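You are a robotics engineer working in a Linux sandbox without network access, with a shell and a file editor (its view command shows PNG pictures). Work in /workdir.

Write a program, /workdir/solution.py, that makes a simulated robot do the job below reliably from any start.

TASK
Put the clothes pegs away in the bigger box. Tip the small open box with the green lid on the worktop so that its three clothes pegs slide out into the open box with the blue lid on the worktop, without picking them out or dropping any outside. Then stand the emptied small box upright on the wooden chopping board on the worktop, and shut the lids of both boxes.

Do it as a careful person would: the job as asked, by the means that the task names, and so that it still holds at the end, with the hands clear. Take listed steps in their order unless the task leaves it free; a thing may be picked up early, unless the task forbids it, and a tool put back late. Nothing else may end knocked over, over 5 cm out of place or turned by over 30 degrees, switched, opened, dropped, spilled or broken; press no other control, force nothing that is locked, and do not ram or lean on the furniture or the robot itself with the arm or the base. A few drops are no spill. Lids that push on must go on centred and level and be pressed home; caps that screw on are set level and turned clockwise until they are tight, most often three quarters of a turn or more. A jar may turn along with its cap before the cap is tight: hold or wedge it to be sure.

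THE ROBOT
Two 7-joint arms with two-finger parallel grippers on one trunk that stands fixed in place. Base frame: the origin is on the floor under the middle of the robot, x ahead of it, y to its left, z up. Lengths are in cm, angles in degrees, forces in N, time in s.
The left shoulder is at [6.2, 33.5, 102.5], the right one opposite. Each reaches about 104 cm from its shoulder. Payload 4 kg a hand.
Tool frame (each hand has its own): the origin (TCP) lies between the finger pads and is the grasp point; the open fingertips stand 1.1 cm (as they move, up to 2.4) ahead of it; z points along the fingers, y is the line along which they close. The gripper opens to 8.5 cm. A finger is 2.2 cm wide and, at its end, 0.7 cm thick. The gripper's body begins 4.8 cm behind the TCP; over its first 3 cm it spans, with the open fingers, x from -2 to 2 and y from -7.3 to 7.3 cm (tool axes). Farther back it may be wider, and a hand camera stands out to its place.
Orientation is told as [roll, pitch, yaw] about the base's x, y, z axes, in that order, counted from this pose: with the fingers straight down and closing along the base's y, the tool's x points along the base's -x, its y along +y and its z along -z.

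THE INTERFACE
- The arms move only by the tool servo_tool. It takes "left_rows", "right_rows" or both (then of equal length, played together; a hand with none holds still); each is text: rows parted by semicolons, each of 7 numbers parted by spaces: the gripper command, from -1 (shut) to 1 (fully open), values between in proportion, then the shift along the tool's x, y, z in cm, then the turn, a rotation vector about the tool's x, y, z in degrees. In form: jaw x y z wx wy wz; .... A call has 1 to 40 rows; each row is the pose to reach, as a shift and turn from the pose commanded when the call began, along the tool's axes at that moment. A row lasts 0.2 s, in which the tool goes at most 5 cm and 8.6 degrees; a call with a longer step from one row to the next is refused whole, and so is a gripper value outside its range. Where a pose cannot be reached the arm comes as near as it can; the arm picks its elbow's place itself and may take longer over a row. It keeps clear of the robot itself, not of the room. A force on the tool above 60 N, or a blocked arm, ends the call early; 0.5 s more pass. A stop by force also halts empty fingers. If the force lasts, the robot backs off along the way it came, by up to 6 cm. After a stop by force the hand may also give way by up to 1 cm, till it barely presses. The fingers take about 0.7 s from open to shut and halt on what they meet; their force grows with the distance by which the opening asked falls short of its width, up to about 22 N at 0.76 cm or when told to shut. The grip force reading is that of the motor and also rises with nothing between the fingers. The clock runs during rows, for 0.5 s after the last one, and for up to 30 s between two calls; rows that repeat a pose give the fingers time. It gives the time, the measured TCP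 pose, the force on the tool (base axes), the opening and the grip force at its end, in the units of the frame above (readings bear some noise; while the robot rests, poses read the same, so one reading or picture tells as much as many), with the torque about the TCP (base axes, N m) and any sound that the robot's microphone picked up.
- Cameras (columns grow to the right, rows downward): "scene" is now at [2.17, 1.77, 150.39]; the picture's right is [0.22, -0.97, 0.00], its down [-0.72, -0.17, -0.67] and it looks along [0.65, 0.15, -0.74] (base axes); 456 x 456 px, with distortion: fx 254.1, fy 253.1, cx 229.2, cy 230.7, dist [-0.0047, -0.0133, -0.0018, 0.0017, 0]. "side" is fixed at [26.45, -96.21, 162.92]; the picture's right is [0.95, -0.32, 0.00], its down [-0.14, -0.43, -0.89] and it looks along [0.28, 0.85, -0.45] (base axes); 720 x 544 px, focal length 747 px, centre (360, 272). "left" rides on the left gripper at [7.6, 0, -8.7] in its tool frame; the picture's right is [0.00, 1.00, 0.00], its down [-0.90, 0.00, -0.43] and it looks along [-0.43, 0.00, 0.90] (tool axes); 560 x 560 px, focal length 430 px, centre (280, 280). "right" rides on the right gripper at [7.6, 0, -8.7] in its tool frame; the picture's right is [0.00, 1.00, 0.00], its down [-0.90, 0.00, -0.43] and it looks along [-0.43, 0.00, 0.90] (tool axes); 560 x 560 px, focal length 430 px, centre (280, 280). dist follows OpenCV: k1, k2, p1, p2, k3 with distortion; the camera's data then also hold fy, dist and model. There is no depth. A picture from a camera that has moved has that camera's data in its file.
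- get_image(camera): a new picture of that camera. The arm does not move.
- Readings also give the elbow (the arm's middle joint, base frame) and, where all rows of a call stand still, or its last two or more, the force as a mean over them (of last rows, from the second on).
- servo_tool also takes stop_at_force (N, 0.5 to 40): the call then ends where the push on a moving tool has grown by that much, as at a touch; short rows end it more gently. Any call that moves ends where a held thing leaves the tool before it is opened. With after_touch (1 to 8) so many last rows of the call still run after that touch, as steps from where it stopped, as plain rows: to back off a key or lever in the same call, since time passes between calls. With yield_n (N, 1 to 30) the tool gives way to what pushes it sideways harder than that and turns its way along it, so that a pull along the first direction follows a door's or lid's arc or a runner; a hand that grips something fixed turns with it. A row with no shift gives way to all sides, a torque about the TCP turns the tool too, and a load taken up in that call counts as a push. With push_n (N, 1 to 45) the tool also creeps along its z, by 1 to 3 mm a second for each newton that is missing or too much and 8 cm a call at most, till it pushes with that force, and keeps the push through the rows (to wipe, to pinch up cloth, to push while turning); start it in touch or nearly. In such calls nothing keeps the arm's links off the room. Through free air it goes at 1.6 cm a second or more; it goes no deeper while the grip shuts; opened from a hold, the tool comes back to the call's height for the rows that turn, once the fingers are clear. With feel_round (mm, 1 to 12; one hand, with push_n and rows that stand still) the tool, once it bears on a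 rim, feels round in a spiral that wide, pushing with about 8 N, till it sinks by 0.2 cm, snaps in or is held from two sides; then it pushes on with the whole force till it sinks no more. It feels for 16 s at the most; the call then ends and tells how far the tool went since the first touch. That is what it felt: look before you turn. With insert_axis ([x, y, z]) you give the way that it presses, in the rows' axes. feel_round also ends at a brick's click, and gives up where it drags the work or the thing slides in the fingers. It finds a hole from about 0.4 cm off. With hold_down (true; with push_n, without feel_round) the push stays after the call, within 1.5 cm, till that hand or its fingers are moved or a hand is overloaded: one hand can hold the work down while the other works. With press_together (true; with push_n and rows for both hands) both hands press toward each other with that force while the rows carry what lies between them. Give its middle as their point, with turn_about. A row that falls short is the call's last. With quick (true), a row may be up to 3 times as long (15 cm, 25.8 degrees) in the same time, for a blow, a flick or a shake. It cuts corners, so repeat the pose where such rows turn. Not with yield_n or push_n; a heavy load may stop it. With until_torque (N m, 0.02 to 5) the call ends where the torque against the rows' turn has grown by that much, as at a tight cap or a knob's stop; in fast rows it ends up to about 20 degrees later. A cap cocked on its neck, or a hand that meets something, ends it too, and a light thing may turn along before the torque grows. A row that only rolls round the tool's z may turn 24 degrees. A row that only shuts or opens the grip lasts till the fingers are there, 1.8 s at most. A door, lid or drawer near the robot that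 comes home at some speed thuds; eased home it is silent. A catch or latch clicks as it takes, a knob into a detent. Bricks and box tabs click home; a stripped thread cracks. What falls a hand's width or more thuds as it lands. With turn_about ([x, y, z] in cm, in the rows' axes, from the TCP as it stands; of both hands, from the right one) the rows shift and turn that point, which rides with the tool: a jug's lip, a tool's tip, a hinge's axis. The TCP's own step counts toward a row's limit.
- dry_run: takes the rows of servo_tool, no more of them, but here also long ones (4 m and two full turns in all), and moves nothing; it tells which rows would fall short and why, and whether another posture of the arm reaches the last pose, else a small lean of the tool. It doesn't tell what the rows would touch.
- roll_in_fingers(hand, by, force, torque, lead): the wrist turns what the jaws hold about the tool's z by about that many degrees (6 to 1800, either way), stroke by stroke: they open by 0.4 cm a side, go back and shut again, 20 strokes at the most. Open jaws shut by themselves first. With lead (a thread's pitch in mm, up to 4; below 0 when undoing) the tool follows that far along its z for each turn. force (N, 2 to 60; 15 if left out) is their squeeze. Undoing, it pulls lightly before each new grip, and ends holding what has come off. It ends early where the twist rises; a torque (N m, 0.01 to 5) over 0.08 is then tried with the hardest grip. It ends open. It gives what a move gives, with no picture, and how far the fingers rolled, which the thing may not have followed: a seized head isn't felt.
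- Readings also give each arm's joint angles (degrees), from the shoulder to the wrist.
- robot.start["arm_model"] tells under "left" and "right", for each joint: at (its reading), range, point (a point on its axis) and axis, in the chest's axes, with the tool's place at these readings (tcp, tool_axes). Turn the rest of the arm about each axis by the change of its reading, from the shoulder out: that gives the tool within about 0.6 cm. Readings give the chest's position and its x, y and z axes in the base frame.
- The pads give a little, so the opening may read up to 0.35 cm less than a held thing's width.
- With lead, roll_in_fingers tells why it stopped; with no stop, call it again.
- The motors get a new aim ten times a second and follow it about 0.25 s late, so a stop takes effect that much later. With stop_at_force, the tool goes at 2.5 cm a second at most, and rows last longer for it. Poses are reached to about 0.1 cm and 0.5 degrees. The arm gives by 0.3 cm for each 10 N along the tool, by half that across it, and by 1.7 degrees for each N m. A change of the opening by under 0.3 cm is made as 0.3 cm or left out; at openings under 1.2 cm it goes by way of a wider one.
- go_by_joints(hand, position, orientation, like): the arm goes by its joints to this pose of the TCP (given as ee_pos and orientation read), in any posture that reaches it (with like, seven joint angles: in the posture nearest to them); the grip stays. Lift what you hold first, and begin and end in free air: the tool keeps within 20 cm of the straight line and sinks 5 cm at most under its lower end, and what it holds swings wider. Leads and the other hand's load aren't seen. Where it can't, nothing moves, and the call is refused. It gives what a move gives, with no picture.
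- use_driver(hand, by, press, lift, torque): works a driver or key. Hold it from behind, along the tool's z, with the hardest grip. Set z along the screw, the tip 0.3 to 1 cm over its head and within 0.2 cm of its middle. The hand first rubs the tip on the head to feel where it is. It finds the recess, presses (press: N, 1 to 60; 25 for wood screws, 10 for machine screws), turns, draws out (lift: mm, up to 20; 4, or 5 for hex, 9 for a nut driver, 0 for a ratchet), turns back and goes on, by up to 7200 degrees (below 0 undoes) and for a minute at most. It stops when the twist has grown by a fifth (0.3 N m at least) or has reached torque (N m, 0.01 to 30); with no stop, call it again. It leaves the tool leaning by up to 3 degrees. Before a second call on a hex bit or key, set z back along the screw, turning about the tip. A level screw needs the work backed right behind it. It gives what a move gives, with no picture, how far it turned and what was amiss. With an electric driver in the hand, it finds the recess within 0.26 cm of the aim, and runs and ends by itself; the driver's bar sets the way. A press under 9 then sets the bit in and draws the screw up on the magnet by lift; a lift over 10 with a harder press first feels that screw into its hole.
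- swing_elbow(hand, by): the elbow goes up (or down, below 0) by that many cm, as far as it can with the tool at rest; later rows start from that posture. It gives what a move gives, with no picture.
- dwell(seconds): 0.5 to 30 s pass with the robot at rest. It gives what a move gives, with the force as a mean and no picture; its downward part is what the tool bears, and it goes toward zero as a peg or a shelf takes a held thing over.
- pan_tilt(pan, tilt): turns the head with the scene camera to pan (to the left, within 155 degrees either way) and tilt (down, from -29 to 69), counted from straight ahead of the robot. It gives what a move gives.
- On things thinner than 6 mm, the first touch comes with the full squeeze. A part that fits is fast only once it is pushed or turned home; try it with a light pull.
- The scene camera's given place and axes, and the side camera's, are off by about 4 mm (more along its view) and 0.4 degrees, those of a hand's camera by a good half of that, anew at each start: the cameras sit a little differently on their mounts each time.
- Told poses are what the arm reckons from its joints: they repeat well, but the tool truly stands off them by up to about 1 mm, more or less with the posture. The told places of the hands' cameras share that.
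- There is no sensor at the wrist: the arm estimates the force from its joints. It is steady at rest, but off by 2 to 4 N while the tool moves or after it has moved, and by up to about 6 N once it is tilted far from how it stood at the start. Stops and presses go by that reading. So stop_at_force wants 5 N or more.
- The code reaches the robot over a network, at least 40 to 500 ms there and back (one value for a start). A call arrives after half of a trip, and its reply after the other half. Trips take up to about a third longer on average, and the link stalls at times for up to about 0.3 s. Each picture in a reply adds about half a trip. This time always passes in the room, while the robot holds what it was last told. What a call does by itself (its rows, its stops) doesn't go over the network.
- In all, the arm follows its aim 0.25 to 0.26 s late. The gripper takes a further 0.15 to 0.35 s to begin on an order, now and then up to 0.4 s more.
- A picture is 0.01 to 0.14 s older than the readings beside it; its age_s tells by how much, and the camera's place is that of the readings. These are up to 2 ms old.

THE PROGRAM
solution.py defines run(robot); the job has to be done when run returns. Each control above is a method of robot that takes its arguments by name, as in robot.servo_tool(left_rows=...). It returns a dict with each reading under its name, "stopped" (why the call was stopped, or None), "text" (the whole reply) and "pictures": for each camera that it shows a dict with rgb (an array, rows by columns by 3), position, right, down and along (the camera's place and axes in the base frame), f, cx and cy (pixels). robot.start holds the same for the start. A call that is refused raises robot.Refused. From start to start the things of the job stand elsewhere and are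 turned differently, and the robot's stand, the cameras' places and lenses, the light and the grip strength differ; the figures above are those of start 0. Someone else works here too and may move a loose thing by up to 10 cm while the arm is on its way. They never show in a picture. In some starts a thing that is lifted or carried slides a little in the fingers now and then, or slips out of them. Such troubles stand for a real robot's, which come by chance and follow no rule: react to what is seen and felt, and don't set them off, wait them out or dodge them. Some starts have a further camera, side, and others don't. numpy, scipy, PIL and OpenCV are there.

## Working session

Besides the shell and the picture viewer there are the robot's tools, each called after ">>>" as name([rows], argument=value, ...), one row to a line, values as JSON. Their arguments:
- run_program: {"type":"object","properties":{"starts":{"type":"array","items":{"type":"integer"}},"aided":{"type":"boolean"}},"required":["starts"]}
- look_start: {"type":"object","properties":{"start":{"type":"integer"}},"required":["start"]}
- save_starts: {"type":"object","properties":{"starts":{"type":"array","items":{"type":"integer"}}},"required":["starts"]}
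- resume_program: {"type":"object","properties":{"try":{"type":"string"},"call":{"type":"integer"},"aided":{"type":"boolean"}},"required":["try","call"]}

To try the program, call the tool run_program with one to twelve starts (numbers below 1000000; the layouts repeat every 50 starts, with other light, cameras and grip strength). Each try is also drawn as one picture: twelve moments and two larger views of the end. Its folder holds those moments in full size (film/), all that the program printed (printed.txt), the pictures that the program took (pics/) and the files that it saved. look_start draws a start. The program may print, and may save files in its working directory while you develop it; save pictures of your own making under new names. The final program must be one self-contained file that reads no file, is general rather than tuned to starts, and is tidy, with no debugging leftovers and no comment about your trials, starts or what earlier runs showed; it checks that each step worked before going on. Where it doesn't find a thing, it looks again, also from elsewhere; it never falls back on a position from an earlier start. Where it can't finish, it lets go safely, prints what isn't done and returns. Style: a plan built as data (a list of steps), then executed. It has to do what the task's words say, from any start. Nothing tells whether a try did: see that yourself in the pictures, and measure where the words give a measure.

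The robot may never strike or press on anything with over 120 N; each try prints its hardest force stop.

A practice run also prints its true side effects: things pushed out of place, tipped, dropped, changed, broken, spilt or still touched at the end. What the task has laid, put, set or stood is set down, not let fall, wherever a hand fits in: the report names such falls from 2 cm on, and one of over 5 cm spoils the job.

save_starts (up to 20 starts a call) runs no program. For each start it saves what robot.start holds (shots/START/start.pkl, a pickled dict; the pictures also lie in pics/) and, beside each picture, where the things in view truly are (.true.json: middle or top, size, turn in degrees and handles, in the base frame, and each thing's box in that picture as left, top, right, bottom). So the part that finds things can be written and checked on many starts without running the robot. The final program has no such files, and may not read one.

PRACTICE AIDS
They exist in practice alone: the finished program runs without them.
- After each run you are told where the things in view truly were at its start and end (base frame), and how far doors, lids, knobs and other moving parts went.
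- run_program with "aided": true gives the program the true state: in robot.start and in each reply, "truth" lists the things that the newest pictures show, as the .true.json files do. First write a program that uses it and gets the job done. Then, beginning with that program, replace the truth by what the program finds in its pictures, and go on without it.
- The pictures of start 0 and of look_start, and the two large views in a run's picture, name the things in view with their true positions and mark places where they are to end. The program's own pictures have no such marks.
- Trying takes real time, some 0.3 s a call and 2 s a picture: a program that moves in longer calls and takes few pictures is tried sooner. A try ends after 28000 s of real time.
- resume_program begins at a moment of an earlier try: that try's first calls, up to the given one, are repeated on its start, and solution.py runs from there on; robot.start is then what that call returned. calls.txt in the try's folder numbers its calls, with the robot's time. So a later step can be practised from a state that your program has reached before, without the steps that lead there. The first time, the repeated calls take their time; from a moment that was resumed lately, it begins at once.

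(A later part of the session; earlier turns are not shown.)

```bash
cd /workdir; sed -n 1,330p src/e_job.py
```

```text
# ---------------------------------------------------------------- the job

# Places to look at when a thing is not seen: how far in from the worktop's edge, y, and the hand's yaw.
LOOKOUTS = ((10, -28, -40), (32, -20, 20), (14, 0, 40), (20, 35, 20), (10, -28, 30))


def park_pose(arm):
    """Out of the way, with the hand's camera looking over the worktop."""
    return pointing((42, 38 * arm.outward, 133), -38 * arm.outward, 28)


class Job:
    """What is known about the room and the job, and the steps that carry the job on."""

    def __init__(self, robot):
        self.robot = robot
        self.readings = dict(robot.start)
        self.arms = {name: Arm(robot, self.readings, name) for name in HANDS}
        self.parks = {name: list(arm.postures(park_pose(arm))) for name, arm in self.arms.items()}
        self.room = Room()
        self.surveyed = self.emptied = self.stood = self.pegs_seen = self.finished = False
        self.lids_touched, self.shut = set(), set()
        self.holder = None      # the arm that has the small box in its end grip
        self.side = 1           # the side of that hand on which the lid is
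        self.grip = None        # that tool's pose in the small box's frame
        self.misview = None     # how far the hand's camera misplaces the box, in the tool frame
        self.pourings = self.resettings = 0
        self.first_views = {name: View(picture, self.outline()) for name, picture in robot.start['pictures'].items()}
        self.offsets = {name: finger_offsets(self.first_views[name], self.arms[name].pose) for name in HANDS}

    # ------------------------------------------------------------ looking

    def outline(self, load=True):
        """What may hide things from a camera: the arms, and the small box if it is in a hand."""
        shapes = [arm.shape(arm.joints, hand_shape(arm.width / 4.25 - 1)) for arm in self.arms.values()]
        if load and self.holder is not None:
            shapes.append(moved_shape(self.holder.pose @ inverse(self.grip), rod((-3, 0, 2.2), (3, 0, 2.2), 3.8, 2)))
        return np.vstack(shapes)

    def view(self, camera, load=True):
        seen = self.robot.get_image(camera=camera)['pictures'][camera], self.outline(load), self.first_views[camera].tint
        if camera not in HANDS:
            return View(*seen)
        if self.arms[camera].width > 8.4:
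            self.offsets[camera] += finger_offsets(View(*seen), self.arms[camera].pose)
        return View(*seen, float(np.median(self.offsets[camera])) if self.offsets[camera] else None)

    def look(self):
        return [self.view(camera) for camera in self.first_views]

    def other_looks(self, about, busy=None):
        """Views with the free hands out of the way, and then with one looking from place after place."""
        free = [arm for arm in self.arms.values() if arm is not busy and (self.emptied or arm is not self.holder)]
        targets = [] if about is None else [(*about[:2], -30), (*about[:2], 40)]
        if busy is None:
            targets += [(self.room.edge + x, y, yaw) for x, y, yaw in LOOKOUTS]
        self.readings.update(self.robot.pan_tilt(pan=0.5 * math.degrees(math.atan2(targets[0][1], targets[0][0])), tilt=48))
        self.park(*free)
        yield self.look()
        for x, y, yaw in targets:
            poses = [pointing((x, y, WORKTOP + 10), yaw + change, pitch) @ shift(z=-distance)
                     for change in (0, -25, 25, -50, 50) for pitch in (40, 55) for distance in (30, 40)]
            ways = [Way(0.5 * i, [pose], [arm.name for arm in free]) for i, pose in enumerate(poses)
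                    if self.room.clearance(hand_shape(OPEN), [pose]) > 4]
            for _, _, arm, joints in self.rank(ways)[:8]:
                route = self.free_way(arm, joints)
                if route is not None:
                    arm.swing(route)
                    views = self.look()
                    self.park(arm)
                    yield views
                    break

    def search(self, what, finder, views=None, about=None):
        """What the finder makes of the views; failing that, of others."""
        for seen in itertools.chain([views or self.look()], self.other_looks(about)):
            found = finder(seen)
            if found is not None:
                return found
        self.surveyed = False
        raise Setback(f'no camera shows the {what}')

    def find(self, which, views):
        box = getattr(self.room, which) or {'small': SMALL_BOX, 'lunch': LUNCH_BOX}[which]
        levels = (WORKTOP, BOARD_TOP) if which == 'small' else (WORKTOP,)
        return find_box(views, box, levels, LID_ANGLES if which in self.lids_touched else (LID_OPEN,), self.room)

    def note(self, which, box):
        """Keep a box's new place, and tell whether it is about where it was last known."""
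        known = getattr(self.room, which) or box
        setattr(self.room, which, box)
        distance, angle = gap(known.pose, box.pose)
        return distance < 2.0 and angle < 8 and abs(box.lid - known.lid) < 15

    def locate(self, which, views=None):
        known = getattr(self.room, which)
        self.note(which, self.search(f'{which} box', lambda seen: self.find(which, seen), views, known and known.position))

    def recheck(self, which, busy, views=None):
        """Look for a box past an arm that stays where it is, and tell whether the box has stayed too.

        It is taken to have stayed if every look is blocked and none speaks against it.
        """
        known, missed = getattr(self.room, which), False
        for seen in itertools.chain([views or self.look()], self.other_looks(known.position, busy)):
            if box := self.find(which, seen):
                return self.note(which, box)
            missed |= sum(lid_shares(view, known)[1] for view in seen) > 0.1
        if missed:
            self.surveyed = False
            raise Setback(f'the {which} box has gone out of sight')
        return True

    def locate_board(self, views=None):
        known = self.room.board
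        self.room.board = self.search('chopping board', lambda seen: find_board(seen, known), views,
                                      None if known is None else known[:3, 3])

    def glance_at_board(self):
        """Keep the board's place up to date if it shows from where the cameras are, and tell whether it does."""
        board = find_board(self.look(), self.room.board)
        if board is not None:
            self.room.board = board
        return board is not None

    def confirm(self, arm, which):
        """Before a hand goes for a box: make sure that neither box has been moved since the way was planned."""
        views, other = self.look(), 'lunch' if which == 'small' else 'small'
        in_place = {which: self.recheck(which, arm, views)}
        if not (other == 'small' and self.holder) and (box := self.find(other, views)):
            in_place[other] = self.note(other, box)
        for name, unmoved in in_place.items():
            if not unmoved:
                raise Setback(f'the {name} box is no longer where it was')

    # ------------------------------------------------------------ moving

    def other(self, arm):
        return next(other for other in self.arms.values() if other is not arm)

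    def hand(self, arm):
        """An arm's hand, with what it holds, as few spheres in its tool frame."""
        return loaded_shape(self.room.small, self.grip)[::2] if arm is self.holder else hand_shape(arm.jaw)[::2]

    def arm_gaps(self, arm, postures, hand=None, others=None):
        """For each posture, the least gap between the arm and the room, the other arm or itself.

        The hand counts against the room only if its shape is given. The hand's height over the worktop is told too.
        """
        other, room = self.other(arm), replace(self.room, small=None) if self.holder else self.room
        theirs = other.shape(other.joints if others is None else others, self.hand(other) if other is self.holder else SLIM_HAND)
        spheres = np.stack([arm.shape(joints, SLIM_HAND if hand is None else hand) for joints in postures])
        points, radii, links = spheres[..., :3], spheres[..., 3], LINK_SPHERES
        apart = (cdist(points.reshape(-1, 3), theirs[:, :3]) - theirs[:, 3]).min(-1).reshape(radii.shape) - 3.0 - radii
        folded = np.linalg.norm(points[:, links:, None] - points[:, None, :7:2], axis=-1).min(2) - radii[:, links:] - 8.0
        height = (points[:, links:, 2] - radii[:, links:]).min(1) - WORKTOP
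        if hand is None:
            points, radii = points[:, :links], radii[:, :links]
        clear = np.minimum(room.distance(points) - radii, np.maximum(room.back_distance(points) - radii, 1.6))
        return np.c_[np.min([clear.min(1), apart.min(1), folded.min(1)], 0), height]

    def parked(self, arm):
        return gap(arm.pose, park_pose(arm))[0] < 3

    def strain(self, arm, poses, joints):
        """How hard it is for the arm to follow the poses from this posture; None if it cannot."""
        path, other = arm.track(poses, joints), self.other(arm)
        others = other.joints if self.parked(other) else self.parks[other.name][0]
        spare = -1.0 if path is None else self.arm_gaps(arm, [*path[::2], path[-1]], others=others)[:, 0].min()
        if spare < 0.6:
            return None
        haste = np.abs(np.diff(path, axis=0, prepend=path[:1])).max()
        from_lock = np.hypot(path[:, 5], 0.5 * (np.abs(path[:, 4]) - 90)).min()
        return (0.15 * max(0, 25 - arm.slack(path)) + 0.1 * max(0, haste - 16) + 0.6 * max(0, 4 - spare)
                + 0.15 * max(0, 24 - from_lock))

    def able(self, poses):
        """The hands that could follow the poses."""
        return [name for name, arm in self.arms.items()
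                if any(self.strain(arm, poses, joints) is not None for joints in arm.postures(poses[0]))]

    def free_way(self, arm, goal):
        """Postures through which the arm swings clear of everything to the goal, high if it can; or None."""
        hand, start = self.hand(arm), arm.joints
        if self.arm_gaps(arm, [goal], hand)[0, 0] < -0.3:
            return None
        stops = [start, goal, *self.parks[arm.name]]
        for end, (back, up) in itertools.product((start, goal), ((0, 10), (10, 2), (10, 12), (22, 12))):
            tool = arm.chain(end)[0]
            track = arm.track([tool, shift(-back, 0, up) @ tool], end)
            stops += [] if track is None else [track[-1]]
        random = np.random.default_rng(0)
        for count, height in ((100, 15), (200, 11), (200, 0), (300, 0)):
            low, high = np.minimum(start, goal) - count / 5, np.maximum(start, goal) + count / 5
            drawn = [random.uniform(low, high, (count // 2, 7)), *(random.normal(end, 15, (count // 10, 7)) for end in (start, goal))]
            low[:4], high[:4] = (-60, -20, -40, 70), (90, 30, 20, 125)
            drawn = np.clip(np.vstack([*drawn, random.uniform(low, high, (count, 7))]), arm.low + 8, arm.high - 8)
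            way = clear_way(np.vstack([stops, drawn]),
                            lambda postures: self.arm_gaps(arm, postures, hand) - (0, height), 10 * count)
            if way is not None:
                return way
        return None

    def park(self, *arms):
        for arm in arms:
            if self.parked(arm):
                continue
            postures = sorted(self.parks[arm.name], key=lambda joints: np.abs(joints - arm.joints).sum())
            way = next(filter(None, (self.free_way(arm, joints) for joints in postures[:2])), None)
            if way is None:
                raise Setback(f'the {arm.name} arm has no clear way back')
            arm.swing(way)

    def rank(self, ways, limit=250):
        """Of ways in order of cost, those that an arm can follow, as (cost, way, arm, first posture), the cheapest first."""
        ranked = []
        for way in itertools.islice(ways, limit):
            if len(ranked) > 3 and way.cost > ranked[0][0]:
                break
            for arm in (self.arms[name] for name in way.hands):
                for joints in arm.postures(way.poses[0]):
                    strain = self.strain(arm, way.poses, joints)
                    if strain is not None:
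                        ranked.append((way.cost + strain + 0.004 * np.abs(joints - arm.joints).max(), way, arm, joints))
            ranked.sort(key=lambda entry: entry[0])
        return ranked

    def swing_to(self, ranked):
        """Bring a hand to the first pose of the best way that it can get to. The way tells which hand."""
        for _, way, arm, joints in ranked[:12]:
            self.park(self.other(arm))
            route = self.strain(arm, way.poses, joints) is not None and self.free_way(arm, joints)
            if route:
                arm.swing(route)
                return replace(way, hands=[arm.name])
        return None

    def go_to_start(self, ranked, purpose, jaw=OPEN):
        way = self.swing_to(ranked)
        if way is None:
            raise Setback(f'no arm can {purpose}')
        arm = self.arms[way.hands[0]]
        if arm.jaw != jaw:
            arm.grip(jaw)
        return arm, way

    def set_down(self, arm, pose):
        """Lower what the hand holds until it bears on what is below."""
        arm.follow([shift(z=0.8) @ pose], step=1.5)
        arm.follow([shift(z=-1.0) @ pose], step=0.15, force=8)

    # ------------------------------------------------------------ the small box in the hand

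    def feel_grip(self, view=None):
        """Make sure that the small box is in the hand, and see how it sits there."""
        arm = self.holder
        if not arm.holds(BOX_WIDTHS):
            self.lids_touched.add('small')
            self.release()
            raise Setback('the small box has slipped out of the hand')
        view, tool, small = view or self.view(arm.name, load=False), arm.pose @ self.misview, self.room.small
        fits = []
        for pitch in (0, -12, 12, -24, 24):
            def moved(v, pitch=pitch):
                slid = shift(v[0], v[1], v[2]) @ turn('y', pitch + v[3]) @ turn('x', v[4])
                return replace(small, pose=tool @ slid @ inverse(self.grip), lid=small.lid + v[5])
            fits.append(fit_lid([view], moved(np.zeros(6)), moved, [1.0, 0.1, 1.0, 10.0, 1.0, 1.5]))
            if fits[0].support >= 40:
                break
        fit = max(fits, key=lambda fit: fit.support)
        if fit.support >= 15:
            self.grip = inverse(fit.box.pose) @ tool
        return replace(small, pose=arm.pose @ inverse(self.grip))

    def level_grip(self):
        """The grip that the small box has once it stands: the fingers may stay where they are, but it turns level."""
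        grip = end_grip(self.side)
        grip[:3, 3] = self.grip[:3, 3]
        return grip

    def carry(self, ways):
        """Carry the small box to the first pose of the best way that its arm can go on with, if there is one."""
        arm, rest = self.holder, replace(self.room, small=None)
        shape, best = loaded_shape(self.room.small, self.grip), None
        for way in ways:
            if best and way.cost > best[0]:
                break
            if next(arm.postures(way.poses[0]), None) is None:
                continue
            for route in carry_routes(rest, shape, arm.pose, way.poses[0], inverse(self.grip)):
                strain = self.strain(arm, [arm.pose, *route, *way.poses], arm.joints)
                if strain is not None and (best is None or way.cost + strain < best[0]):
                    best = way.cost + strain, way, route
        if best is not None:
            arm.follow(best[2], step=2.5, swing=5.0)

    def put_down(self):
        """Stand the small box on a free part of the worktop."""
        small = self.room.small = self.feel_grip()
        stands = (pose for yaw in (heading(small.pose @ facing(self.side)), 0, -30, 30)
                  for pose in itertools.islice(free_stands(self.room, self.side, yaw), 8))
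        way = self.carry(Way(0.1 * i, [shift(z=3) @ pose @ self.level_grip()], detail=pose) for i, pose in enumerate(stands))
        if way is None:
            raise Setback('there is no room to put the small box down')
        self.feel_grip()
        self.set_down(self.holder, way.detail @ self.level_grip())
        self.release()

    def release(self):
        """Let go of the small box, which is taken to stand under the hand."""
        arm, self.holder = self.holder, None
        box = replace(self.room.small, pose=arm.pose @ inverse(self.grip))
        level = BOARD_TOP if self.room.on_board(box, -4.0) else WORKTOP
        self.room.small = replace(box, pose=spot_pose([*box.position[:2], level, heading(box.pose)]))
        self.draw_off(arm)

    def draw_off(self, arm):
        """Open the hand and draw it off the small box. If the box catches between the fingers, put it back."""
        start = arm.pose
        ahead = turn('z', heading(start @ POINT_AHEAD))
        high, low = (shift(*place(ahead, (x, 0, z))) @ start for x, z in END_APPROACH[:2])
        for attempt in range(4):
            if attempt:
                self.lids_touched.add('small')
                arm.grip(SHUT)
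                arm.follow([start], step=0.8)
            arm.grip(OPEN)
            arm.follow([low], step=0.35)
            self.recheck('small', arm)
```

```bash
cd /workdir; sed -n 330,640p src/e_job.py; cat wrap.py
```

```text
            self.recheck('small', arm)
            tip = (inverse(self.room.small.pose) @ low)[:3, 3]
            if self.room.small.side_distance(tip) > 0.3 or tip[2] > SMALL_BOX.height + 3:
                arm.follow([high], step=1.5)
                return
        raise Setback('the small box stays caught between the fingers')

    def move_by_rim(self, goal):
        """Pinch a wall of the small box and stand the box at another pose."""
        arm, way = self.go_to_start(self.rank(sorted(rim_moves(self.room, goal))), 'move the small box by its rim', AJAR)
        self.confirm(arm, 'small')
        grip = way.detail
        start = self.room.small.pose @ grip
        route = between([shift(z=1) @ start, *way.poses[2:-2], shift(z=1) @ goal @ grip], 2.0, 6.0)
        arm.follow([shift(z=3) @ start])
        try:
            if arm.follow([start], step=0.6, force=10):
                raise Setback('the fingers met something above the rim')
            arm.grip(SHUT)
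            if not arm.holds(PINCH_WIDTHS):
                raise Setback('the fingers missed the rim')
            try:
                arm.follow(route)
            except Setback:
                if arm.holds(PINCH_WIDTHS):
                    arm.retrace(route)
                    self.set_down(arm, start)
                raise
            self.set_down(arm, goal @ grip)
            self.room.small = replace(self.room.small, pose=goal)
        finally:
            arm.grip(AJAR)
            arm.follow([shift(z=6) @ arm.pose])
            self.recheck('small', arm)

    # ------------------------------------------------------------ the steps

    def stand_back(self):
        """Stand the small box down if it is in a hand, and take the hands away."""
        if self.holder is not None:
            self.put_down()
        self.park(*self.arms.values())

    def survey(self):
        """With the hands out of the way, find everything and see how far the job has come."""
        self.room.edge = self.search("worktop's edge", find_edge, list(self.first_views.values()))
        self.stand_back()
        views = self.look()
        self.locate_board(views)
        for which in ('lunch', 'small'):
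            self.locate(which, views)
            if abs(getattr(self.room, which).lid) > 8:
                self.shut.discard(which)
        self.stood = self.emptied and self.room.on_board(self.room.small, 0.0)
        self.surveyed = True

    def grips(self, side):
        """Ways to the end grip: where the small box stands, and at a few places where it could be stood."""
        room = self.room

        def approach(stand, cost):
            poses = end_approach(replace(room.small, pose=stand), side)
            clear = replace(room, small=None).clearance(hand_shape(OPEN), poses) > 0.05
            hands = self.able(poses) if clear and abs(heading(stand @ facing(side))) < 100 else ()
            return hands and Way(cost, poses, hands, stand if cost else None)

        ways = [approach(room.small.pose, 0.0)]
        for yaw in (0, -30, 30, -60, 60):
            anew = (approach(stand, 4.0 + 3 * self.resettings + 0.01 * abs(yaw))
                    for stand in itertools.islice(free_stands(room, side, yaw), 12))
            ways.append(next((way for way in anew if way and any(
                self.able(move.poses) for move in rim_moves(room, way.detail))), None))
        return filter(None, ways)

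    def courses(self):
        """Ways to grip the small box, carry it to the lunch box and tip it, the cheapest first."""
        rest, pairs, able = replace(self.room, small=None), [], {}
        for side in (1, -1):
            pairs += itertools.product(self.grips(side), pours(self.room, self.room.small, side, end_grip(side)), [side])
        for grip, pour, side in sorted(pairs, key=lambda pair: pair[0].cost + pair[1].cost):
            if id(pour) not in able:
                able[id(pour)] = self.able(pour.poses)
            hands = [hand for hand in grip.hands if hand in able[id(pour)]]
            shape = loaded_shape(self.room.small, end_grip(side))
            routes = carry_routes(rest, shape, grip.poses[-1], pour.poses[0], inverse(end_grip(side)))
            for route in routes if hands else ():
                yield Way(grip.cost + pour.cost, [*grip.poses, *route, *pour.poses], hands, (side, grip.detail))

    def last_grips(self):
        """Ways to grip the emptied box with a hand that reaches the board, the cheapest first."""
        ways = []
        for side in (1, -1):
            stands = itertools.islice(self.good_stands(side), 12)
            reach = {hand for _, pose in stands for hand in self.able([pose @ end_grip(side)])}
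            ways += [Way(grip.cost, grip.poses, reach.intersection(grip.hands), (side, grip.detail)) for grip in self.grips(side)]
        return sorted(ways)

    def take(self):
        """Take the small box by one end, first standing it anew if what follows needs that."""
        ranked = self.rank(self.last_grips() if self.emptied else self.courses())
        if not ranked:
            self.surveyed = False
            raise Setback('no arm can take the small box and go on with it')
        if ranked[0][1].detail[1] is not None:
            self.move_by_rim(ranked[0][1].detail[1])
            self.resettings += 1
            return
        arm, way = self.go_to_start([entry for entry in ranked if entry[1].detail[1] is None], 'grip the small box')
        side = way.detail[0]
        self.confirm(arm, 'small')
        arm.follow(end_approach(self.room.small, side)[:2], step=2.0)
        try:
            self.confirm(arm, 'small')
        except Setback:
            arm.follow([shift(z=7) @ arm.pose], step=1.5)
            raise
        arm.follow(end_approach(self.room.small, side)[1:2])
        try:
            if arm.follow(end_approach(self.room.small, side)[2:], step=0.35, force=12):
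                raise Setback('the hand met something on its way round the small box')
            arm.grip(SHUT)
            if not arm.holds(BOX_WIDTHS):
                raise Setback('the fingers missed the small box')
            self.holder, self.side, self.grip, self.misview = arm, side, end_grip(side), np.eye(4)
            self.feel_grip()
            distance, angle = gap(self.grip, end_grip(side))
            if distance > 1.5 or angle > 10:
                raise Setback('the small box sits badly in the hand')
            self.grip, self.misview = end_grip(side), inverse(self.grip) @ end_grip(side)
        except Setback:
            self.holder = None
            self.draw_off(arm)
            raise

    def pour(self):
        arm = self.holder
        self.feel_grip()
        rolls = (*POUR_ROLLS[:-1], POUR_ROLLS[-1] + 8 * min(self.pourings, 2))
        way = self.carry(pours(self.room, self.room.small, self.side, self.grip, rolls))
        if way is None:
            self.put_down()
            raise Setback(f'the {arm.name} arm cannot tip the small box over the lunch box')
        lunch, grip = self.room.lunch, self.grip
        self.confirm(arm, 'lunch')
        self.feel_grip()
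        distance, angle = gap(grip, self.grip)
        if distance > 0.6 or angle > 4:
            raise Setback('the small box has slid in the fingers')
        poses = [self.room.lunch.pose @ inverse(lunch.pose) @ pose for pose in way.poses]
        self.pourings += 1
        try:
            arm.follow(poses[:4], step=1.0, swing=5.0)
            arm.follow(poses[4:] + [poses[-1]] * 4, step=0.6, swing=2.2)
        finally:
            if arm.holds(BOX_WIDTHS):
                arm.retrace(poses, step=1.5)
        view = self.view(arm.name, load=False)
        if peg_share(view, self.feel_grip(view)) > 0.03:
            raise Setback('a peg is still in the small box')
        self.emptied = True

    def good_stands(self, side):
        """The stands on the board where a hand could get at the small box's lid."""
        for cost, pose in board_stands(self.room, self.room.small, side):
            there = replace(self.room, small=replace(self.room.small, pose=pose))
            if there.small.lid < LID_HANDOVER + 20 or any(self.able(way.poses) for way in lid_pinches(there)):
                yield cost, pose

    def stand(self):
        arm = self.holder
        seen = self.glance_at_board()
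        self.feel_grip()

        def ways(height):
            return (Way(cost, [shift(z=height) @ pose @ self.level_grip()], [arm.name], pose)
                    for cost, pose in self.good_stands(self.side))

        way = self.carry(ways(3)) or self.swing_to(self.rank(ways(8)))
        if way is None:
            self.put_down()
            raise Setback('the hand that had the small box cannot reach the board')
        if not (self.glance_at_board() or seen):
            self.locate_board()
            raise Setback('the board was hidden')
        if not self.room.on_board(replace(self.room.small, pose=way.detail), 1.5):
            raise Setback('the board is no longer where it was')
        self.feel_grip()
        self.set_down(arm, way.detail @ self.level_grip())
        self.release()
        if self.room.small.position[2] < BOARD_TOP - 0.5 or not self.room.on_board(self.room.small, 0.5):
            raise Setback('the small box does not stand on the board')
        self.stood = True

    def see_pegs(self):
        def pegs(views):
            self.note('lunch', self.find('lunch', views) or self.room.lunch)
            return any(peg_share(view, self.room.lunch) > 0.005 for view in views) or None

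        self.pegs_seen = self.search('pegs in the lunch box', pegs, about=self.room.lunch.position)

    def turn_small_lid(self):
        """The light box would slide away from a push, so its lid is held and turned."""
        ranked = self.rank(sorted(lid_pinches(self.room)))
        self.stood = bool(ranked)
        arm, way = self.go_to_start(ranked, 'reach the green lid', AJAR)
        self.confirm(arm, 'small')
        poses = lid_pinch(self.room.small, *way.detail)
        self.lids_touched.add('small')
        try:
            arm.follow([poses[0], poses[1] @ shift(z=-4)])
            if arm.follow([poses[1]], step=0.6, force=10):
                raise Setback('the fingers met the green lid')
            arm.grip(SHUT)
            if not arm.holds(PINCH_WIDTHS):
                raise Setback('the fingers missed the green lid')
            if arm.follow(poses[1:-1], step=0.5, swing=4.0, force=20):
                raise Setback('the green lid does not turn freely')
            self.room.small = replace(self.room.small, lid=LID_HANDOVER)
        finally:
            arm.grip(AJAR - 0.25)
            arm.follow([arm.pose @ shift(z=-6)], step=1.5)
        self.park(arm)
        self.locate('small')

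    def push_lid(self, which):
        box = getattr(self.room, which)
        arm, way = self.go_to_start(self.rank(sorted(lid_pushes(self.room, box))), f'reach the {box.colour} lid', SHUT)
        self.confirm(arm, which)
        box = getattr(self.room, which)
        poses, clicks = lid_push(box, way.detail)[0], arm.clicks
        self.lids_touched.add(which)
        try:
            arm.follow(poses[:1], step=1.5)
            touched = arm.follow(poses[1:-1], step=0.5, force=14) or arm.follow([shift(z=-2.2) @ poses[-1]], step=0.2, force=9)
            pressed = touched and arm.pose[2, 3] < poses[-1][2, 3] + 0.45
            setattr(self.room, which, replace(box, lid=0.0))
        finally:
            arm.follow([shift(z=4) @ arm.pose @ shift(z=-3)])
        self.park(arm)
        self.locate(which)
        if not (pressed or arm.clicks > clicks) or abs(getattr(self.room, which).lid) > 8:
            raise Setback(f'the {box.colour} lid has not shut')
        self.shut.add(which)

    def shut_small(self):
        if self.room.small.lid > LID_HANDOVER + 20:
            self.turn_small_lid()
        if self.room.small.lid > LID_HANDOVER + 20:
            raise Setback('the green lid has not turned')
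        self.push_lid('small')

    def shut_lunch(self):
        self.locate('lunch')
        self.push_lid('lunch')

    def finish(self):
        self.survey()
        self.finished = self.stood and len(self.shut) == 2


# ---------------------------------------------------------------- the plan

@dataclass(frozen=True)
class Step:
    text: str
    action: object
    done: object
    tries: int


PLAN = [
    Step('find the boxes and the board', Job.survey, lambda job: job.surveyed, 5),
    Step('take the small box', Job.take, lambda job: job.stood or job.holder is not None, 12),
    Step('tip the pegs into the lunch box', Job.pour, lambda job: job.emptied, 8),
    Step('stand the small box on the board', Job.stand, lambda job: job.stood, 6),
    Step('see that the pegs lie in the lunch box', Job.see_pegs, lambda job: job.pegs_seen, 2),
    Step('shut the small box', Job.shut_small, lambda job: 'small' in job.shut, 6),
    Step('shut the lunch box', Job.shut_lunch, lambda job: 'lunch' in job.shut, 6),
    Step('take the hands away and check', Job.finish, lambda job: job.finished, 3),
]


def run(robot):
    """Always do the first step of the plan that is not done, until all are or one has no tries left."""
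    job = Job(robot)
    tries = {step: step.tries for step in PLAN}
    while undone := [step for step in PLAN if not step.done(job)]:
        step = undone[0]
        if not tries[step]:
            try:
                job.stand_back()
            except (Setback, robot.Refused) as trouble:
                print(f'while letting go: {trouble}')
            print('Not done: ' + '; '.join(step.text for step in undone) + '.')
            return
        tries[step] -= 1
        try:
            step.action(job)
        except (Setback, robot.Refused) as trouble:
            print(f'{step.text}: {trouble}')
    print('The pegs are in the lunch box, the small box stands on the board and both lids are shut.')


# ---- development wrapper
np.set_printoptions(precision=1,suppress=True,linewidth=220)
_run=run
NOSIDE=True
def run(robot):
    import time,traceback
    f=open('log.txt','w');S={'t':0,'truth':{},'pic':0,'n':0}
    def L(*a): print(f"[{S['n']:3d} {S['t']:6.1f}]",*a,file=f,flush=True)
    def note(o):
        S['n']+=1
        S['t']=o.get('time',S['t'])
        for t in o.get('truth') or []:
            if t['name']!='clothes peg': S['truth'][t['name']]=t
        if o.get('truth'): S['pegs']=[t['centre'] for t in o['truth'] if t['name']=='clothes peg']
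    note(robot.start);S['n']=0
    class R:
        Refused=robot.Refused
        start=dict(robot.start,pictures={k:v for k,v in robot.start['pictures'].items() if k!='side' or not NOSIDE})
        def __getattr__(s,n):
            def g(**k):
                try: o=getattr(robot,n)(**k)
                except robot.Refused as e: L(n,'REFUSED',e);raise
                note(o)
                if n=='swing_elbow': L('   ELBOW',k,np.array(o[k['hand']+'_elbow']),np.array(o[k['hand']+'_joint angles']),o['stopped'] or '',o['text'][:100].replace('\n',' '))
                return o
            return g
        def get_image(s,camera):
            o=robot.get_image(camera=camera);note(o);S['pic']+=1;L('   pic',S['pic'],camera);return o
        def go_by_joints(s,**k):
            try: o=robot.go_by_joints(**k)
            except robot.Refused as e: L('joints REFUSED',k['hand'],np.array(k['like']),e);raise
            note(o);h=k['hand'];q=np.array(o[h+'_joint angles'])
            L('   joints',h[0],np.array(o[h+'_ee_pos']),q,'dq %.0f'%np.abs(q-k['like']).max(),o['stopped'] or '');return o
        def servo_tool(s,**k):
            h='left' if 'left_rows' in k else 'right';a=S['job'].arms[h];p0=a.pose;q0=a.joints
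            rows=[list(map(float,r.split())) for r in k[h+'_rows'].split(';')]
            try: o=robot.servo_tool(**k)
            except robot.Refused as e: L('servo REFUSED',e);raise
            note(o)
            ps=[p0@from_vectors(r[1:4],r[4:]) for r in rows];tr=a.track([p0,*ps],q0);q=np.array(o[h+'_joint angles'])
            heard=[l for l in o['text'].split('\n') if 'heard' in l]
            L('   servo',h[0],len(rows),'j%.1f'%rows[-1][0],np.array(o[h+'_ee_pos']),'err',np.array(o[h+'_ee_pos'])-ps[-1][:3,3],'F',np.array(o[h+'_ft_force']),'w',o[h+'_width'],q,'dq',None if tr is None else '%.0f'%np.abs(q-tr[-1]).max(),{x:y for x,y in k.items() if 'rows' not in x} or '',(o['stopped'] or '')[:90],*heard)
            return o
    def wrapm(name,after=None):
        old=getattr(Job,name)
        def new(s,*a,**k):
            S['job']=s;t=time.process_time()
            r=old(s,*a,**k)
            if after: after(s,r,a,k,time.process_time()-t)
            return r
        setattr(Job,name,new)
    def cmp(box,which):
        n={'small':'snack box','lunch':'lunch box'}[which];t=S['truth'].get(n);l=S['truth'].get(n+' lid')
        e=''
        if t: e=f"ERR {box.position[:2]-t['centre'][:2]} {wrap(heading(box.pose)-t['yaw']):.1f} lid {l and round(box.lid-l['now'],1)} tilt {t['tilt']}"
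        return f"{which} {box.position} {heading(box.pose):.1f} lid {box.lid:.1f} {e}"
    wrapm('locate',lambda s,r,a,k,t:L('  locate',True,cmp(getattr(s.room,a[0]),a[0]),'%.1fs'%t))
    wrapm('recheck',lambda s,r,a,k,t:L('  locate',r,cmp(getattr(s.room,a[0]),a[0]),'%.1fs'%t))
    def ab(s,r,a,k,t):
        b=S['truth'].get('bamboo chopping board');L('  board',s.room.board[:2,3],round(heading(s.room.board)),b and (b['centre'][:2],b['yaw']),'edge',s.room.edge)
    wrapm('locate_board',ab)
    def fg(s,r,a,k,t):
        d=inverse(end_grip(s.side))@s.grip;tt=S['truth'].get('snack box')
        L('  grip',d[:3,3],rotation_vector(d),tt and place(r.pose,[0,0,2.25])-tt['centre'],'pegs',S.get('pegs'))
    wrapm('feel_grip',fg)
    def gs(s,r,a,k,t):
        z=r[1].poses[0][:3,2];L('  way',a[1],r[0].name,'c%.1f'%r[1].cost,'yaw %.0f pitch %.0f'%(math.degrees(math.atan2(z[1],z[0])),-math.degrees(math.asin(max(-1,z[2])))),'%.1fs'%t)
    wrapm('go_to_start',gs)
    wrapm('carry',lambda s,r,a,k,t:r and L('  carry','reach over the lunch box' if len(r.poses)>1 else 'to board','c%.1f'%r.cost,r.detail if isinstance(r.detail,tuple) else '','%.1fs'%t))
    global peg_share,PLAN
    ops=peg_share
    def ps(*a):
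        r=ops(*a);L('  peg share %.3f'%r if a[1].colour=='green' else '  lunch pegs %.3f'%r);return r
    peg_share=ps
    def st(step):
        def act(job):
            S['job']=job;L('STEP',step.text)
            try: step.action(job)
            except Exception as e: L('SETBACK',e);raise
        return replace(step,action=act)
    PLAN=[st(s) for s in PLAN]
    try: _run(R())
    except Exception: L(traceback.format_exc());raise
    finally: L('END');print('time',S['t'],'calls',S['n'])
```

```bash
cd /workdir; for s in 105 103 109 113; do echo == $s; grep -E "STEP|locate|stop_at_force|SETBACK|board" runs/025_start$s/log.txt | cut -c1-230 | tail -32; done
```

```text
== 105
[ 26   51.9]   locate True small [52.3 -0.  92. ] -0.2 lid 114.7 ERR [-0. -0.] -0.2 lid -0.3 tilt 0 0.5s
[ 26   51.9] STEP take the small box
[ 35   77.8]   locate True small [52.4 -0.  92. ] -0.2 lid 115.0 ERR [ 0.1 -0. ] -0.2 lid 0.0 tilt 0 0.5s
[ 39   80.8]   locate True small [52.4 -0.  92. ] -0.1 lid 114.8 ERR [ 0.1 -0. ] -0.1 lid -0.2 tilt 0 0.5s
[ 41   86.8]    servo r 15 j1.0 [49.   0.  94.1] err [0. 0. 0.] F [0.3 0.3 3.8] w 8.52 [ 68.1  37.6   2.7 123.3 -75.2 -59.2  19.6] dq 0 {'stop_at_force': 12} 
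[ 43   89.0] STEP tip the pegs into the lunch box
[ 54  103.7]   locate True lunch [ 43.9 -23.1  92. ] 66.4 lid 114.7 ERR [-0.  0.] -0.6 lid -0.3 tilt 0 0.2s
[ 59  121.6] STEP stand the small box on the board
[ 69  164.0]   carry to board c0.3  35.0s
[ 75  169.3]    servo r 13 j-1.0 [54.2 25.  95.5] err [0.1 0.  1.1] F [1.6 0.3 6.2] w 8.0 [  78.9   57.6   16.3   68.  -111.9  -53.8   64.4] dq 1 {'stop_at_force': 8} stopped in row 11 (right hand): the force on the tool changed b
[ 80  174.6]   locate True small [57.6 25.  93.3] 0.3 lid 115.2 ERR [ 0.1 -0. ] 0.3 lid 0.2 tilt 0 0.4s
[ 81  177.4] STEP see that the pegs lie in the lunch box
[ 84  177.4] STEP shut the small box
[ 94  197.1]   locate True small [57.6 24.9 93.3] -0.4 lid 116.0 ERR [ 0.1 -0.1] -0.4 lid 1.0 tilt 0 0.3s
[ 96  201.9]    servo l 7 j-0.3 [ 53.6  31.9 103.9] err [-0.1 -0.1 -0. ] F [ 1.6 -0.7  0.3] w 2.92 [-33.6  10.2 -17.5 110.7 -42.3  43.2  37.6] dq 0 {'stop_at_force': 10} 
[ 98  209.2]    servo l 23 j-1.0 [ 53.7  23.6 102. ] err [0.1 0.  0. ] F [ 2.8 -1.8 -2.3] w 0.56 [ 35.8  31.7 -12.1 101.2  65.9  81.2 -63.3] dq 1 {'stop_at_force': 20} 
[107  225.9]   locate True small [57.7 24.9 93.3] -0.4 lid 36.3 ERR [ 0.1 -0.1] -0.4 lid 1.0 tilt 0 1.5s
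[112  233.5]   locate True small [57.6 24.9 93.3] -0.3 lid 35.1 ERR [ 0.  -0.1] -0.3 lid -0.2 tilt 0 1.5s
[114  241.1]    servo l 14 j-1.0 [ 57.1  23.3 101.6] err [-0.1 -0.   0. ] F [0.8 0.6 1.8] w 0.0 [ -6.4  21.3  -3.5  92.7 -28.6  56.2  77.1] dq 0 {'stop_at_force': 14} 
[115  243.6]    servo l 15 j-1.0 [ 57.2  23.2 101. ] err [0.  0.1 2.3] F [0.9 2.  1.7] w 0.0 [ -6.7  21.7  -4.   93.5 -29.   54.9  78.4] dq 3 {'stop_at_force': 9} stopped in row 9 (left hand): the force on the tool changed by as m
[120  247.3]   locate True small [52.7 23.8 93.3] -2.9 lid 0.2 ERR [ 0.2 -0. ] 0.1 lid 0.2 tilt 0 1.5s
[120  247.3] STEP shut the lunch box
[123  247.3]   locate True lunch [ 44. -23.  92.] 66.5 lid 114.7 ERR [0.1 0.1] -0.5 lid -0.3 tilt 0 0.3s
[129  258.8]   locate True lunch [ 43.8 -23.1  92. ] 67.6 lid 114.5 ERR [-0.1  0. ] 0.6 lid -0.5 tilt 0 0.3s
[131  271.5]    servo r 40 j-1.0 [ 43.9 -23.7 108.6] err [-0.  -0.1  0.1] F [-0.8  1.5  0. ] w 0.0 [-14.1   5.5 -20.9  95.4  -9.4  71.4  55.9] dq 1 {'stop_at_force': 14} 
[132  275.6]    servo r 17 j-1.0 [ 47.5 -25.1 102.4] err [ 0. -0. -0.] F [-0.4 -0.1  3.2] w 0.0 [-14.4  12.5 -19.9  99.2  -8.5  60.8  58.9] dq 0 {'stop_at_force': 14} 
[133  278.5]    servo r 18 j-1.0 [ 47.6 -25.1 101.2] err [-0.1  0.1  2.3] F [-1.1  0.8  2.9] w 0.0 [-14.1  13.6 -19.8 100.2  -8.2  59.2  58.9] dq 4 {'stop_at_force': 9} stopped in row 11 (right hand): the force on the tool changed
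[138  283.1]   locate True lunch [ 44.1 -23.   92. ] 66.9 lid -0.0 ERR [0.1 0.1] -0.1 lid -0.0 tilt 0 1.0s
[138  283.1] STEP take the hands away and check
[141  283.1]   board [57.6 25. ] 8 ([57.2, 25.7], 6.0) edge 38.25
[141  283.1]   locate True lunch [ 44.1 -23.   92. ] 66.9 lid -0.0 ERR [0.1 0.1] -0.1 lid -0.0 tilt 0 0.9s
[141  283.1]   locate True small [52.7 23.8 93.3] -2.8 lid 0.2 ERR [ 0.2 -0. ] 0.2 lid 0.2 tilt 0 1.5s
== 103
[  9   13.5]   locate True small [47.   0.2 92. ] 0.3 lid 114.9 ERR [-0.   0.2] 0.3 lid -0.1 tilt 0 0.3s
[  9   13.5] STEP take the small box
[ 18   35.3]   locate True small [47.1  0.1 92. ] 0.1 lid 114.9 ERR [0.1 0.1] 0.1 lid -0.1 tilt 0 0.3s
[ 22   38.3]   locate True small [47.1 -0.  92. ] 0.2 lid 114.9 ERR [ 0.1 -0. ] 0.2 lid -0.1 tilt 0 0.3s
[ 24   44.3]    servo r 16 j1.0 [43.8 -0.1 94.1] err [ 0.1 -0.  -0. ] F [ 0.4 -0.4  0.4] w 8.51 [ 46.8  44.3 -38.6 125.7 -77.4 -88.6  22.1] dq 0 {'stop_at_force': 12} 
[ 26   46.4] STEP tip the pegs into the lunch box
[ 35   57.2]   locate True lunch [ 67.7 -15.9  92. ] 56.2 lid 115.0 ERR [-0.   0.1] 0.2 lid -0.0 tilt 0 0.3s
[ 51   83.8] STEP stand the small box on the board
[ 61   99.9]   carry to board c0.9  3.1s
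[ 67  105.7]    servo r 12 j-1.0 [41.8 36.8 95.4] err [ 0.1 -0.   1. ] F [-0.8  0.6  1.6] w 8.0 [ 34.9  59.6 -53.3  93.9 -33.2 -43.4  65.1] dq 1 {'stop_at_force': 8} stopped in row 12 (right hand): the force on the tool changed by
[ 72  110.8]   locate True small [43.6 39.7 93.3] 60.1 lid 114.9 ERR [0.1 0. ] 0.1 lid -0.0 tilt 0 0.4s
[ 73  113.5] STEP see that the pegs lie in the lunch box
[ 84  128.0] STEP shut the small box
[110  176.3]   locate True small [43.3 39.6 93.3] 60.9 lid 113.6 ERR [-0.2 -0.1] 0.9 lid -1.3 tilt 0 1.7s
[112  180.4]    servo r 7 j-0.3 [ 35.3  39.5 104.1] err [-0.1  0.   0. ] F [0.2 0.6 0.4] w 3.01 [ 63.8  42.1 -21.   91.5 -49.9 -39.9  73.3] dq 0 {'stop_at_force': 10} 
[114  187.5]    servo r 23 j-1.0 [ 42.6  35.4 101.9] err [ 0. -0. -0.] F [ 0.  -0.8  1.7] w 0.56 [ 15.5  71.7 -74.1  95.4  -9.  -27.7  17.4] dq 1 {'stop_at_force': 20} 
[124  204.6]   locate True small [43.3 40.  93.3] 61.4 lid 34.0 ERR [0.  0.1] -0.6 lid -0.2 tilt 0 1.5s
[129  212.6]   locate True small [43.2 39.9 93.3] 61.4 lid 34.4 ERR [-0.1  0. ] -0.6 lid 0.2 tilt 0 1.4s
[131  219.6]    servo l 12 j-1.0 [ 44.8  39.7 101.8] err [0.  0.1 0.1] F [-0.3  1.6  0.1] w 0.0 [-15.2  12.2  20.1 105.9 -34.8  68.8 109.2] dq 0 {'stop_at_force': 14} 
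[132  222.5]    servo l 16 j-1.0 [ 44.9  39.6 100.5] err [-0.1  0.1  1.8] F [0.9 2.5 0. ] w 0.0 [-15.5  13.3  19.7 107.3 -35.7  67.1 110.9] dq 2 {'stop_at_force': 9} stopped in row 11 (left hand): the force on the tool changed by 
[137  226.0]   locate True small [43.2 33.1 93.3] 59.5 lid -3.0 ERR [0. 0.] 0.5 lid -3.0 tilt 0 1.4s
[137  226.0] STEP shut the lunch box
[140  226.0]   locate True lunch [ 67.9 -15.7  92. ] 56.3 lid 114.7 ERR [0.2 0.3] 0.3 lid -0.3 tilt 0 0.3s
[147  240.3]   locate True lunch [ 67.6 -16.   92. ] 55.9 lid 114.8 ERR [-0.1  0. ] -0.1 lid -0.2 tilt 0 0.3s
[149  253.0]    servo r 40 j-1.0 [ 67.7 -17.2 107. ] err [-0. -0. -0.] F [1.  0.2 1.3] w 0.0 [ 24.4  20.   14.7  91.6 -14.   29.3  12.4] dq 1 {'stop_at_force': 14} 
[150  256.2]    servo r 13 j-1.0 [ 69.9 -18.7 102.3] err [-0.  0. -0.] F [0.9 0.8 1.1] w 0.0 [ 18.5  25.   10.4  92.6 -17.9  23.9  18.2] dq 0 {'stop_at_force': 14} 
[151  259.3]    servo r 18 j-1.0 [ 70.  -18.8 101.1] err [-0.1  0.   2.3] F [-1.1  0.4  1.3] w 0.0 [ 17.2  25.8   8.7  94.2 -18.8  20.9  19.5] dq 3 {'stop_at_force': 9} stopped in row 12 (right hand): the force on the tool changed
[157  265.9]   locate True lunch [ 67.9 -15.8  92. ] 56.5 lid -0.4 ERR [-0.   0.3] 0.5 lid -0.4 tilt 0 1.0s
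[157  265.9] STEP take the hands away and check
[160  265.9]   board [43.6 40. ] 90 ([43.7, 40.7], -90.0) edge 33.0
[160  265.9]   locate True lunch [ 68.  -15.8  92. ] 56.5 lid -0.4 ERR [0.1 0.3] 0.5 lid -0.4 tilt 0 1.0s
[160  265.9]   locate True small [43.3 33.1 93.3] 59.4 lid -3.1 ERR [ 0.1 -0. ] 0.4 lid -3.1 tilt 0 1.4s
== 109
[  9   13.5]   locate True small [52.   4.9 92. ] -0.3 lid 114.7 ERR [ 0.  -0.1] -0.3 lid -0.3 tilt 0 0.3s
[  9   13.5] STEP take the small box
[ 17   40.8]   locate True small [52.2  5.  92. ] -0.3 lid 115.1 ERR [ 0.2 -0. ] -0.3 lid 0.1 tilt 0 0.5s
[ 21   43.6]   locate True small [52.1  4.9 92. ] -0.1 lid 115.0 ERR [ 0.1 -0.1] -0.1 lid -0.0 tilt 0 0.5s
[ 23   49.1]    servo l 15 j1.0 [48.8  4.9 94.2] err [ 0.  -0.1  0.1] F [-0.4 -1.  -1.3] w 8.52 [  33.4   44.   -41.3  130.5  112.5   87.1 -156.6] dq 0 {'stop_at_force': 12} 
[ 25   50.9] STEP tip the pegs into the lunch box
[ 30   57.5]   locate True lunch [ 66.3 -17.5  92. ] -11.4 lid 115.0 ERR [0.2 0. ] -0.4 lid 0.0 tilt 0 0.2s
[ 35   74.8] STEP stand the small box on the board
[ 40   84.3]   carry to board c0.6  1.6s
[ 46   89.0]    servo l 12 j-1.0 [56.1 31.1 95.5] err [ 0. -0.  1.] F [ 1.1 -0.3  1.1] w 8.0 [  14.2   41.3  -31.4  119.6   94.    85.4 -154.2] dq 2 {'stop_at_force': 8} stopped in row 10 (left hand): the force on the tool changed
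[ 51   94.1]   locate True small [58.6 33.5 93.3] 45.6 lid 115.0 ERR [0.2 0.1] -0.4 lid 0.1 tilt 0 0.4s
[ 52   96.4] STEP see that the pegs lie in the lunch box
[ 55   96.4] STEP shut the small box
[ 71  128.8]   locate True small [58.7 33.6 93.3] 44.6 lid 115.6 ERR [0.3 0.2] -1.4 lid 0.7 tilt 0 0.2s
[ 73  133.1]    servo r 7 j-0.3 [ 51.   35.8 104. ] err [ 0.1  0.  -0. ] F [-1.7 -2.7 -1.2] w 2.96 [ 56.8  48.  -20.3  79.  -62.1 -43.5  86.4] dq 0 {'stop_at_force': 10} 
[ 75  140.0]    servo r 23 j-1.0 [ 56.8  29.9 101.9] err [-0.1  0.1 -0. ] F [-1.4 -0.5  1. ] w 0.56 [ 10.9  69.5 -69.5  90.7 -11.4 -32.6  14.3] dq 1 {'stop_at_force': 20} 
[ 84  154.7]   locate True small [58.4 33.2 93.3] 43.4 lid 36.3 ERR [ 0.1 -0.1] -0.6 lid 1.8 tilt 0 1.4s
[ 89  162.1]   locate True small [58.5 33.  93.3] 43.8 lid 36.9 ERR [ 0.2 -0.3] -0.2 lid 2.4 tilt 0 1.5s
[ 91  169.2]    servo l 14 j-1.0 [ 59.6  32.1 101.6] err [-0.   0.  -0.1] F [0.5 0.5 0.4] w 0.0 [  1.   26.8  23.3  85.7 139.4 -69.3 -85.5] dq 0 {'stop_at_force': 14}  heard: click
[ 92  171.3]    servo l 15 j-1.0 [ 59.7  32.2 101. ] err [-0.1  0.2  2.3] F [-0.6 -1.1  1.9] w 0.0 [  0.6  27.3  23.1  86.2 138.6 -68.8 -84.5] dq 3 {'stop_at_force': 9} stopped in row 7 (left hand): the force on the tool changed b
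[ 97  174.9]   locate True small [58.6 33.1 93.3] 43.8 lid -0.4 ERR [ 0.3 -0.2] -0.2 lid -0.4 tilt 0 1.4s
[ 97  174.9] STEP shut the lunch box
[100  174.9]   locate True lunch [ 66.2 -17.6  92. ] -11.5 lid 115.0 ERR [ 0.1 -0.1] -0.5 lid -0.0 tilt 0 0.3s
[108  189.7]   locate True lunch [ 66.  -17.5  92. ] -11.7 lid 114.9 ERR [-0.1 -0. ] -0.7 lid -0.1 tilt 0 0.2s
[110  201.6]    servo r 40 j-1.0 [ 64.8 -17.8 107.8] err [-0.1 -0.  -0. ] F [-0.8 -0.3 -1.7] w 0.0 [48.1 26.9 26.7 81.4 26.6 53.4  0.9] dq 1 {'stop_at_force': 14} 
[111  205.2]    servo r 15 j-1.0 [ 64.1 -21.1 102.3] err [-0.  0. -0.] F [-0.5 -1.2  0.4] w 0.0 [46.6 27.1 27.8 91.9 29.1 42.5 -2.1] dq 0 {'stop_at_force': 14} 
[112  208.2]    servo r 18 j-1.0 [ 64.1 -21.1 100.9] err [0.  0.2 2.1] F [-1.  -1.7  2.7] w 0.0 [46.7 28.2 28.1 93.4 29.8 40.3 -3.6] dq 3 {'stop_at_force': 9} stopped in row 12 (right hand): the force on the tool changed by as muc
[120  217.4]   locate True lunch [ 66.2 -17.7  92. ] -11.5 lid -0.2 ERR [ 0.1 -0.2] -0.5 lid -0.2 tilt 0 1.0s
[120  217.4] STEP take the hands away and check
[123  217.4]   board [58.6 33.6] 10 ([58.7, 34.2], -169.0) edge 38.25
[123  217.4]   locate True lunch [ 66.3 -17.7  92. ] -11.5 lid -0.2 ERR [ 0.2 -0.2] -0.5 lid -0.2 tilt 0 0.9s
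[123  217.4]   locate True small [58.6 33.1 93.3] 43.8 lid -0.6 ERR [ 0.3 -0.2] -0.2 lid -0.6 tilt 0 1.3s
== 113
[  9   13.8]   locate True small [51.9 -0.  92. ] -0.1 lid 114.8 ERR [-0.1 -0. ] -0.1 lid -0.2 tilt 0 0.2s
[  9   13.8] STEP take the small box
[ 18   39.9]   locate True small [51.9 -0.  92. ] -0.1 lid 114.8 ERR [-0.1 -0. ] -0.1 lid -0.2 tilt 0 0.4s
[ 22   43.6]   locate True small [51.8 -0.1 92. ] -0.1 lid 114.8 ERR [-0.2 -0.1] -0.1 lid -0.2 tilt 0 0.3s
[ 24   50.5]    servo r 16 j1.0 [48.5 -0.  94. ] err [ 0.1  0.  -0.1] F [2.2 0.8 0.6] w 8.52 [ 39.8  45.4 -38.7 122.7 -71.1 -86.   26.8] dq 1 {'stop_at_force': 12} 
[ 26   52.8] STEP tip the pegs into the lunch box
[ 31   59.5]   locate True lunch [ 75.5 -16.8  92. ] -121.1 lid 115.1 ERR [-0.2  0. ] -0.1 lid 0.1 tilt 0 0.3s
[ 36   78.5] STEP stand the small box on the board
[ 41   88.2]   carry to board c0.0  0.6s
[ 47   95.0]    servo r 12 j-1.0 [54.2 40.9 95.4] err [0.1 0.  1.1] F [ 2.3 -0.4  0.8] w 8.01 [ 64.4  73.7 -33.8  36.  -75.7 -65.6  84.4] dq 1 {'stop_at_force': 8} stopped in row 12 (right hand): the force on the tool changed by a
[ 52  100.4]   locate True small [57.4 41.7 93.3] 15.0 lid 114.7 ERR [-0.1 -0.2] 0.0 lid -0.3 tilt 0 0.5s
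[ 53  103.8] STEP see that the pegs lie in the lunch box
[ 56  103.8] STEP shut the small box
[ 65  123.4]   locate True small [57.6 41.8 93.3] 14.8 lid 115.9 ERR [ 0.1 -0.1] -0.2 lid 0.9 tilt 0 0.4s
[ 67  129.0]    servo l 7 j-0.3 [ 52.   47.5 104. ] err [ 0.1 -0.  -0. ] F [0.5 0.5 0. ] w 2.96 [-62.5  13.7 -29.5 107.7 -37.6  44.2  36.8] dq 0 {'stop_at_force': 10} 
[ 69  136.4]    servo l 23 j-1.0 [ 54.   39.5 102. ] err [-0.1  0.1  0. ] F [-2.5 -0.2  1.7] w 0.56 [ 12.2  30.8 -19.5 104.9  70.3  81.7 -65.2] dq 1 {'stop_at_force': 20} 
[ 80  154.8]   locate True small [57.3 41.8 93.3] 14.0 lid 34.9 ERR [0. 0.] -1.0 lid 0.0 tilt 0 1.4s
[ 85  162.7]   locate True small [57.3 41.7 93.3] 14.9 lid 35.1 ERR [-0.  -0.1] -0.1 lid 0.2 tilt 0 1.6s
[ 87  171.2]    servo l 14 j-1.0 [ 57.2  40.  101.6] err [ 0.1  0.1 -0. ] F [ 1.2  0.5 -1.2] w 0.0 [  -4.    18.2   22.    98.3  142.7  -53.3 -106.1] dq 0 {'stop_at_force': 14} 
[ 88  173.6]    servo l 15 j-1.0 [ 57.1  40.  101. ] err [-0.   0.2  2.3] F [ 0.4  0.1 -0.5] w 0.0 [  -4.    18.3   21.8   99.5  141.8  -52.1 -104.9] dq 3 {'stop_at_force': 9} stopped in row 8 (left hand): the force on the tool ch
[ 93  177.5]   locate True small [57.3 41.8 93.3] 14.9 lid 1.3 ERR [ 0. -0.] -0.1 lid 1.3 tilt 0 1.5s
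[ 93  177.5] STEP shut the lunch box
[ 96  177.5]   locate True lunch [ 75.7 -16.6  92. ] -121.9 lid 115.6 ERR [-0.   0.2] -0.9 lid 0.6 tilt 0 0.3s
[104  195.1]   locate True lunch [ 75.5 -16.7  92. ] -120.4 lid 115.2 ERR [-0.2  0.1] 0.6 lid 0.2 tilt 0 0.3s
[106  208.4]    servo r 40 j-1.0 [ 74.5 -16.9 110.5] err [ 0.   0.  -0.1] F [ 0.2 -0.9 -1.9] w 0.0 [ 50.2  27.9  44.1  93.9 -13.7   8.6  -7.5] dq 1 {'stop_at_force': 14} 
[107  214.0]    servo r 24 j-1.0 [ 70.2 -14.5 102. ] err [-0.  0. -0.] F [-0.6  0.8  0.3] w 0.0 [ 56.7  32.4  45.  107.  -15.5  -5.8 -11.9] dq 1 {'stop_at_force': 14} 
[108  217.0]    servo r 18 j-1.0 [ 70.1 -14.4 100.9] err [ 0.1 -0.   2.4] F [0.9 0.  2.1] w 0.0 [ 55.9  33.3  43.5 108.1 -15.7  -8.3 -12.4] dq 3 {'stop_at_force': 9} stopped in row 11 (right hand): the force on the tool changed by
[115  227.7]   locate True lunch [ 74.9 -16.5  92. ] -121.1 lid 0.7 ERR [ 0.2 -0.2] -0.1 lid 0.7 tilt 0 1.0s
[115  227.7] STEP take the hands away and check
[118  227.7]   board [57.4 41.8] -12 ([57.5, 42.3], -13.0) edge 38.25
[118  227.7]   locate True lunch [ 74.8 -16.4  92. ] -121.0 lid 0.7 ERR [ 0.1 -0.1] -0.0 lid 0.7 tilt 0 0.9s
[118  227.7]   locate True small [57.4 41.9 93.3] 15.3 lid 1.1 ERR [0.1 0.1] 0.3 lid 1.1 tilt 0 1.3s
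```

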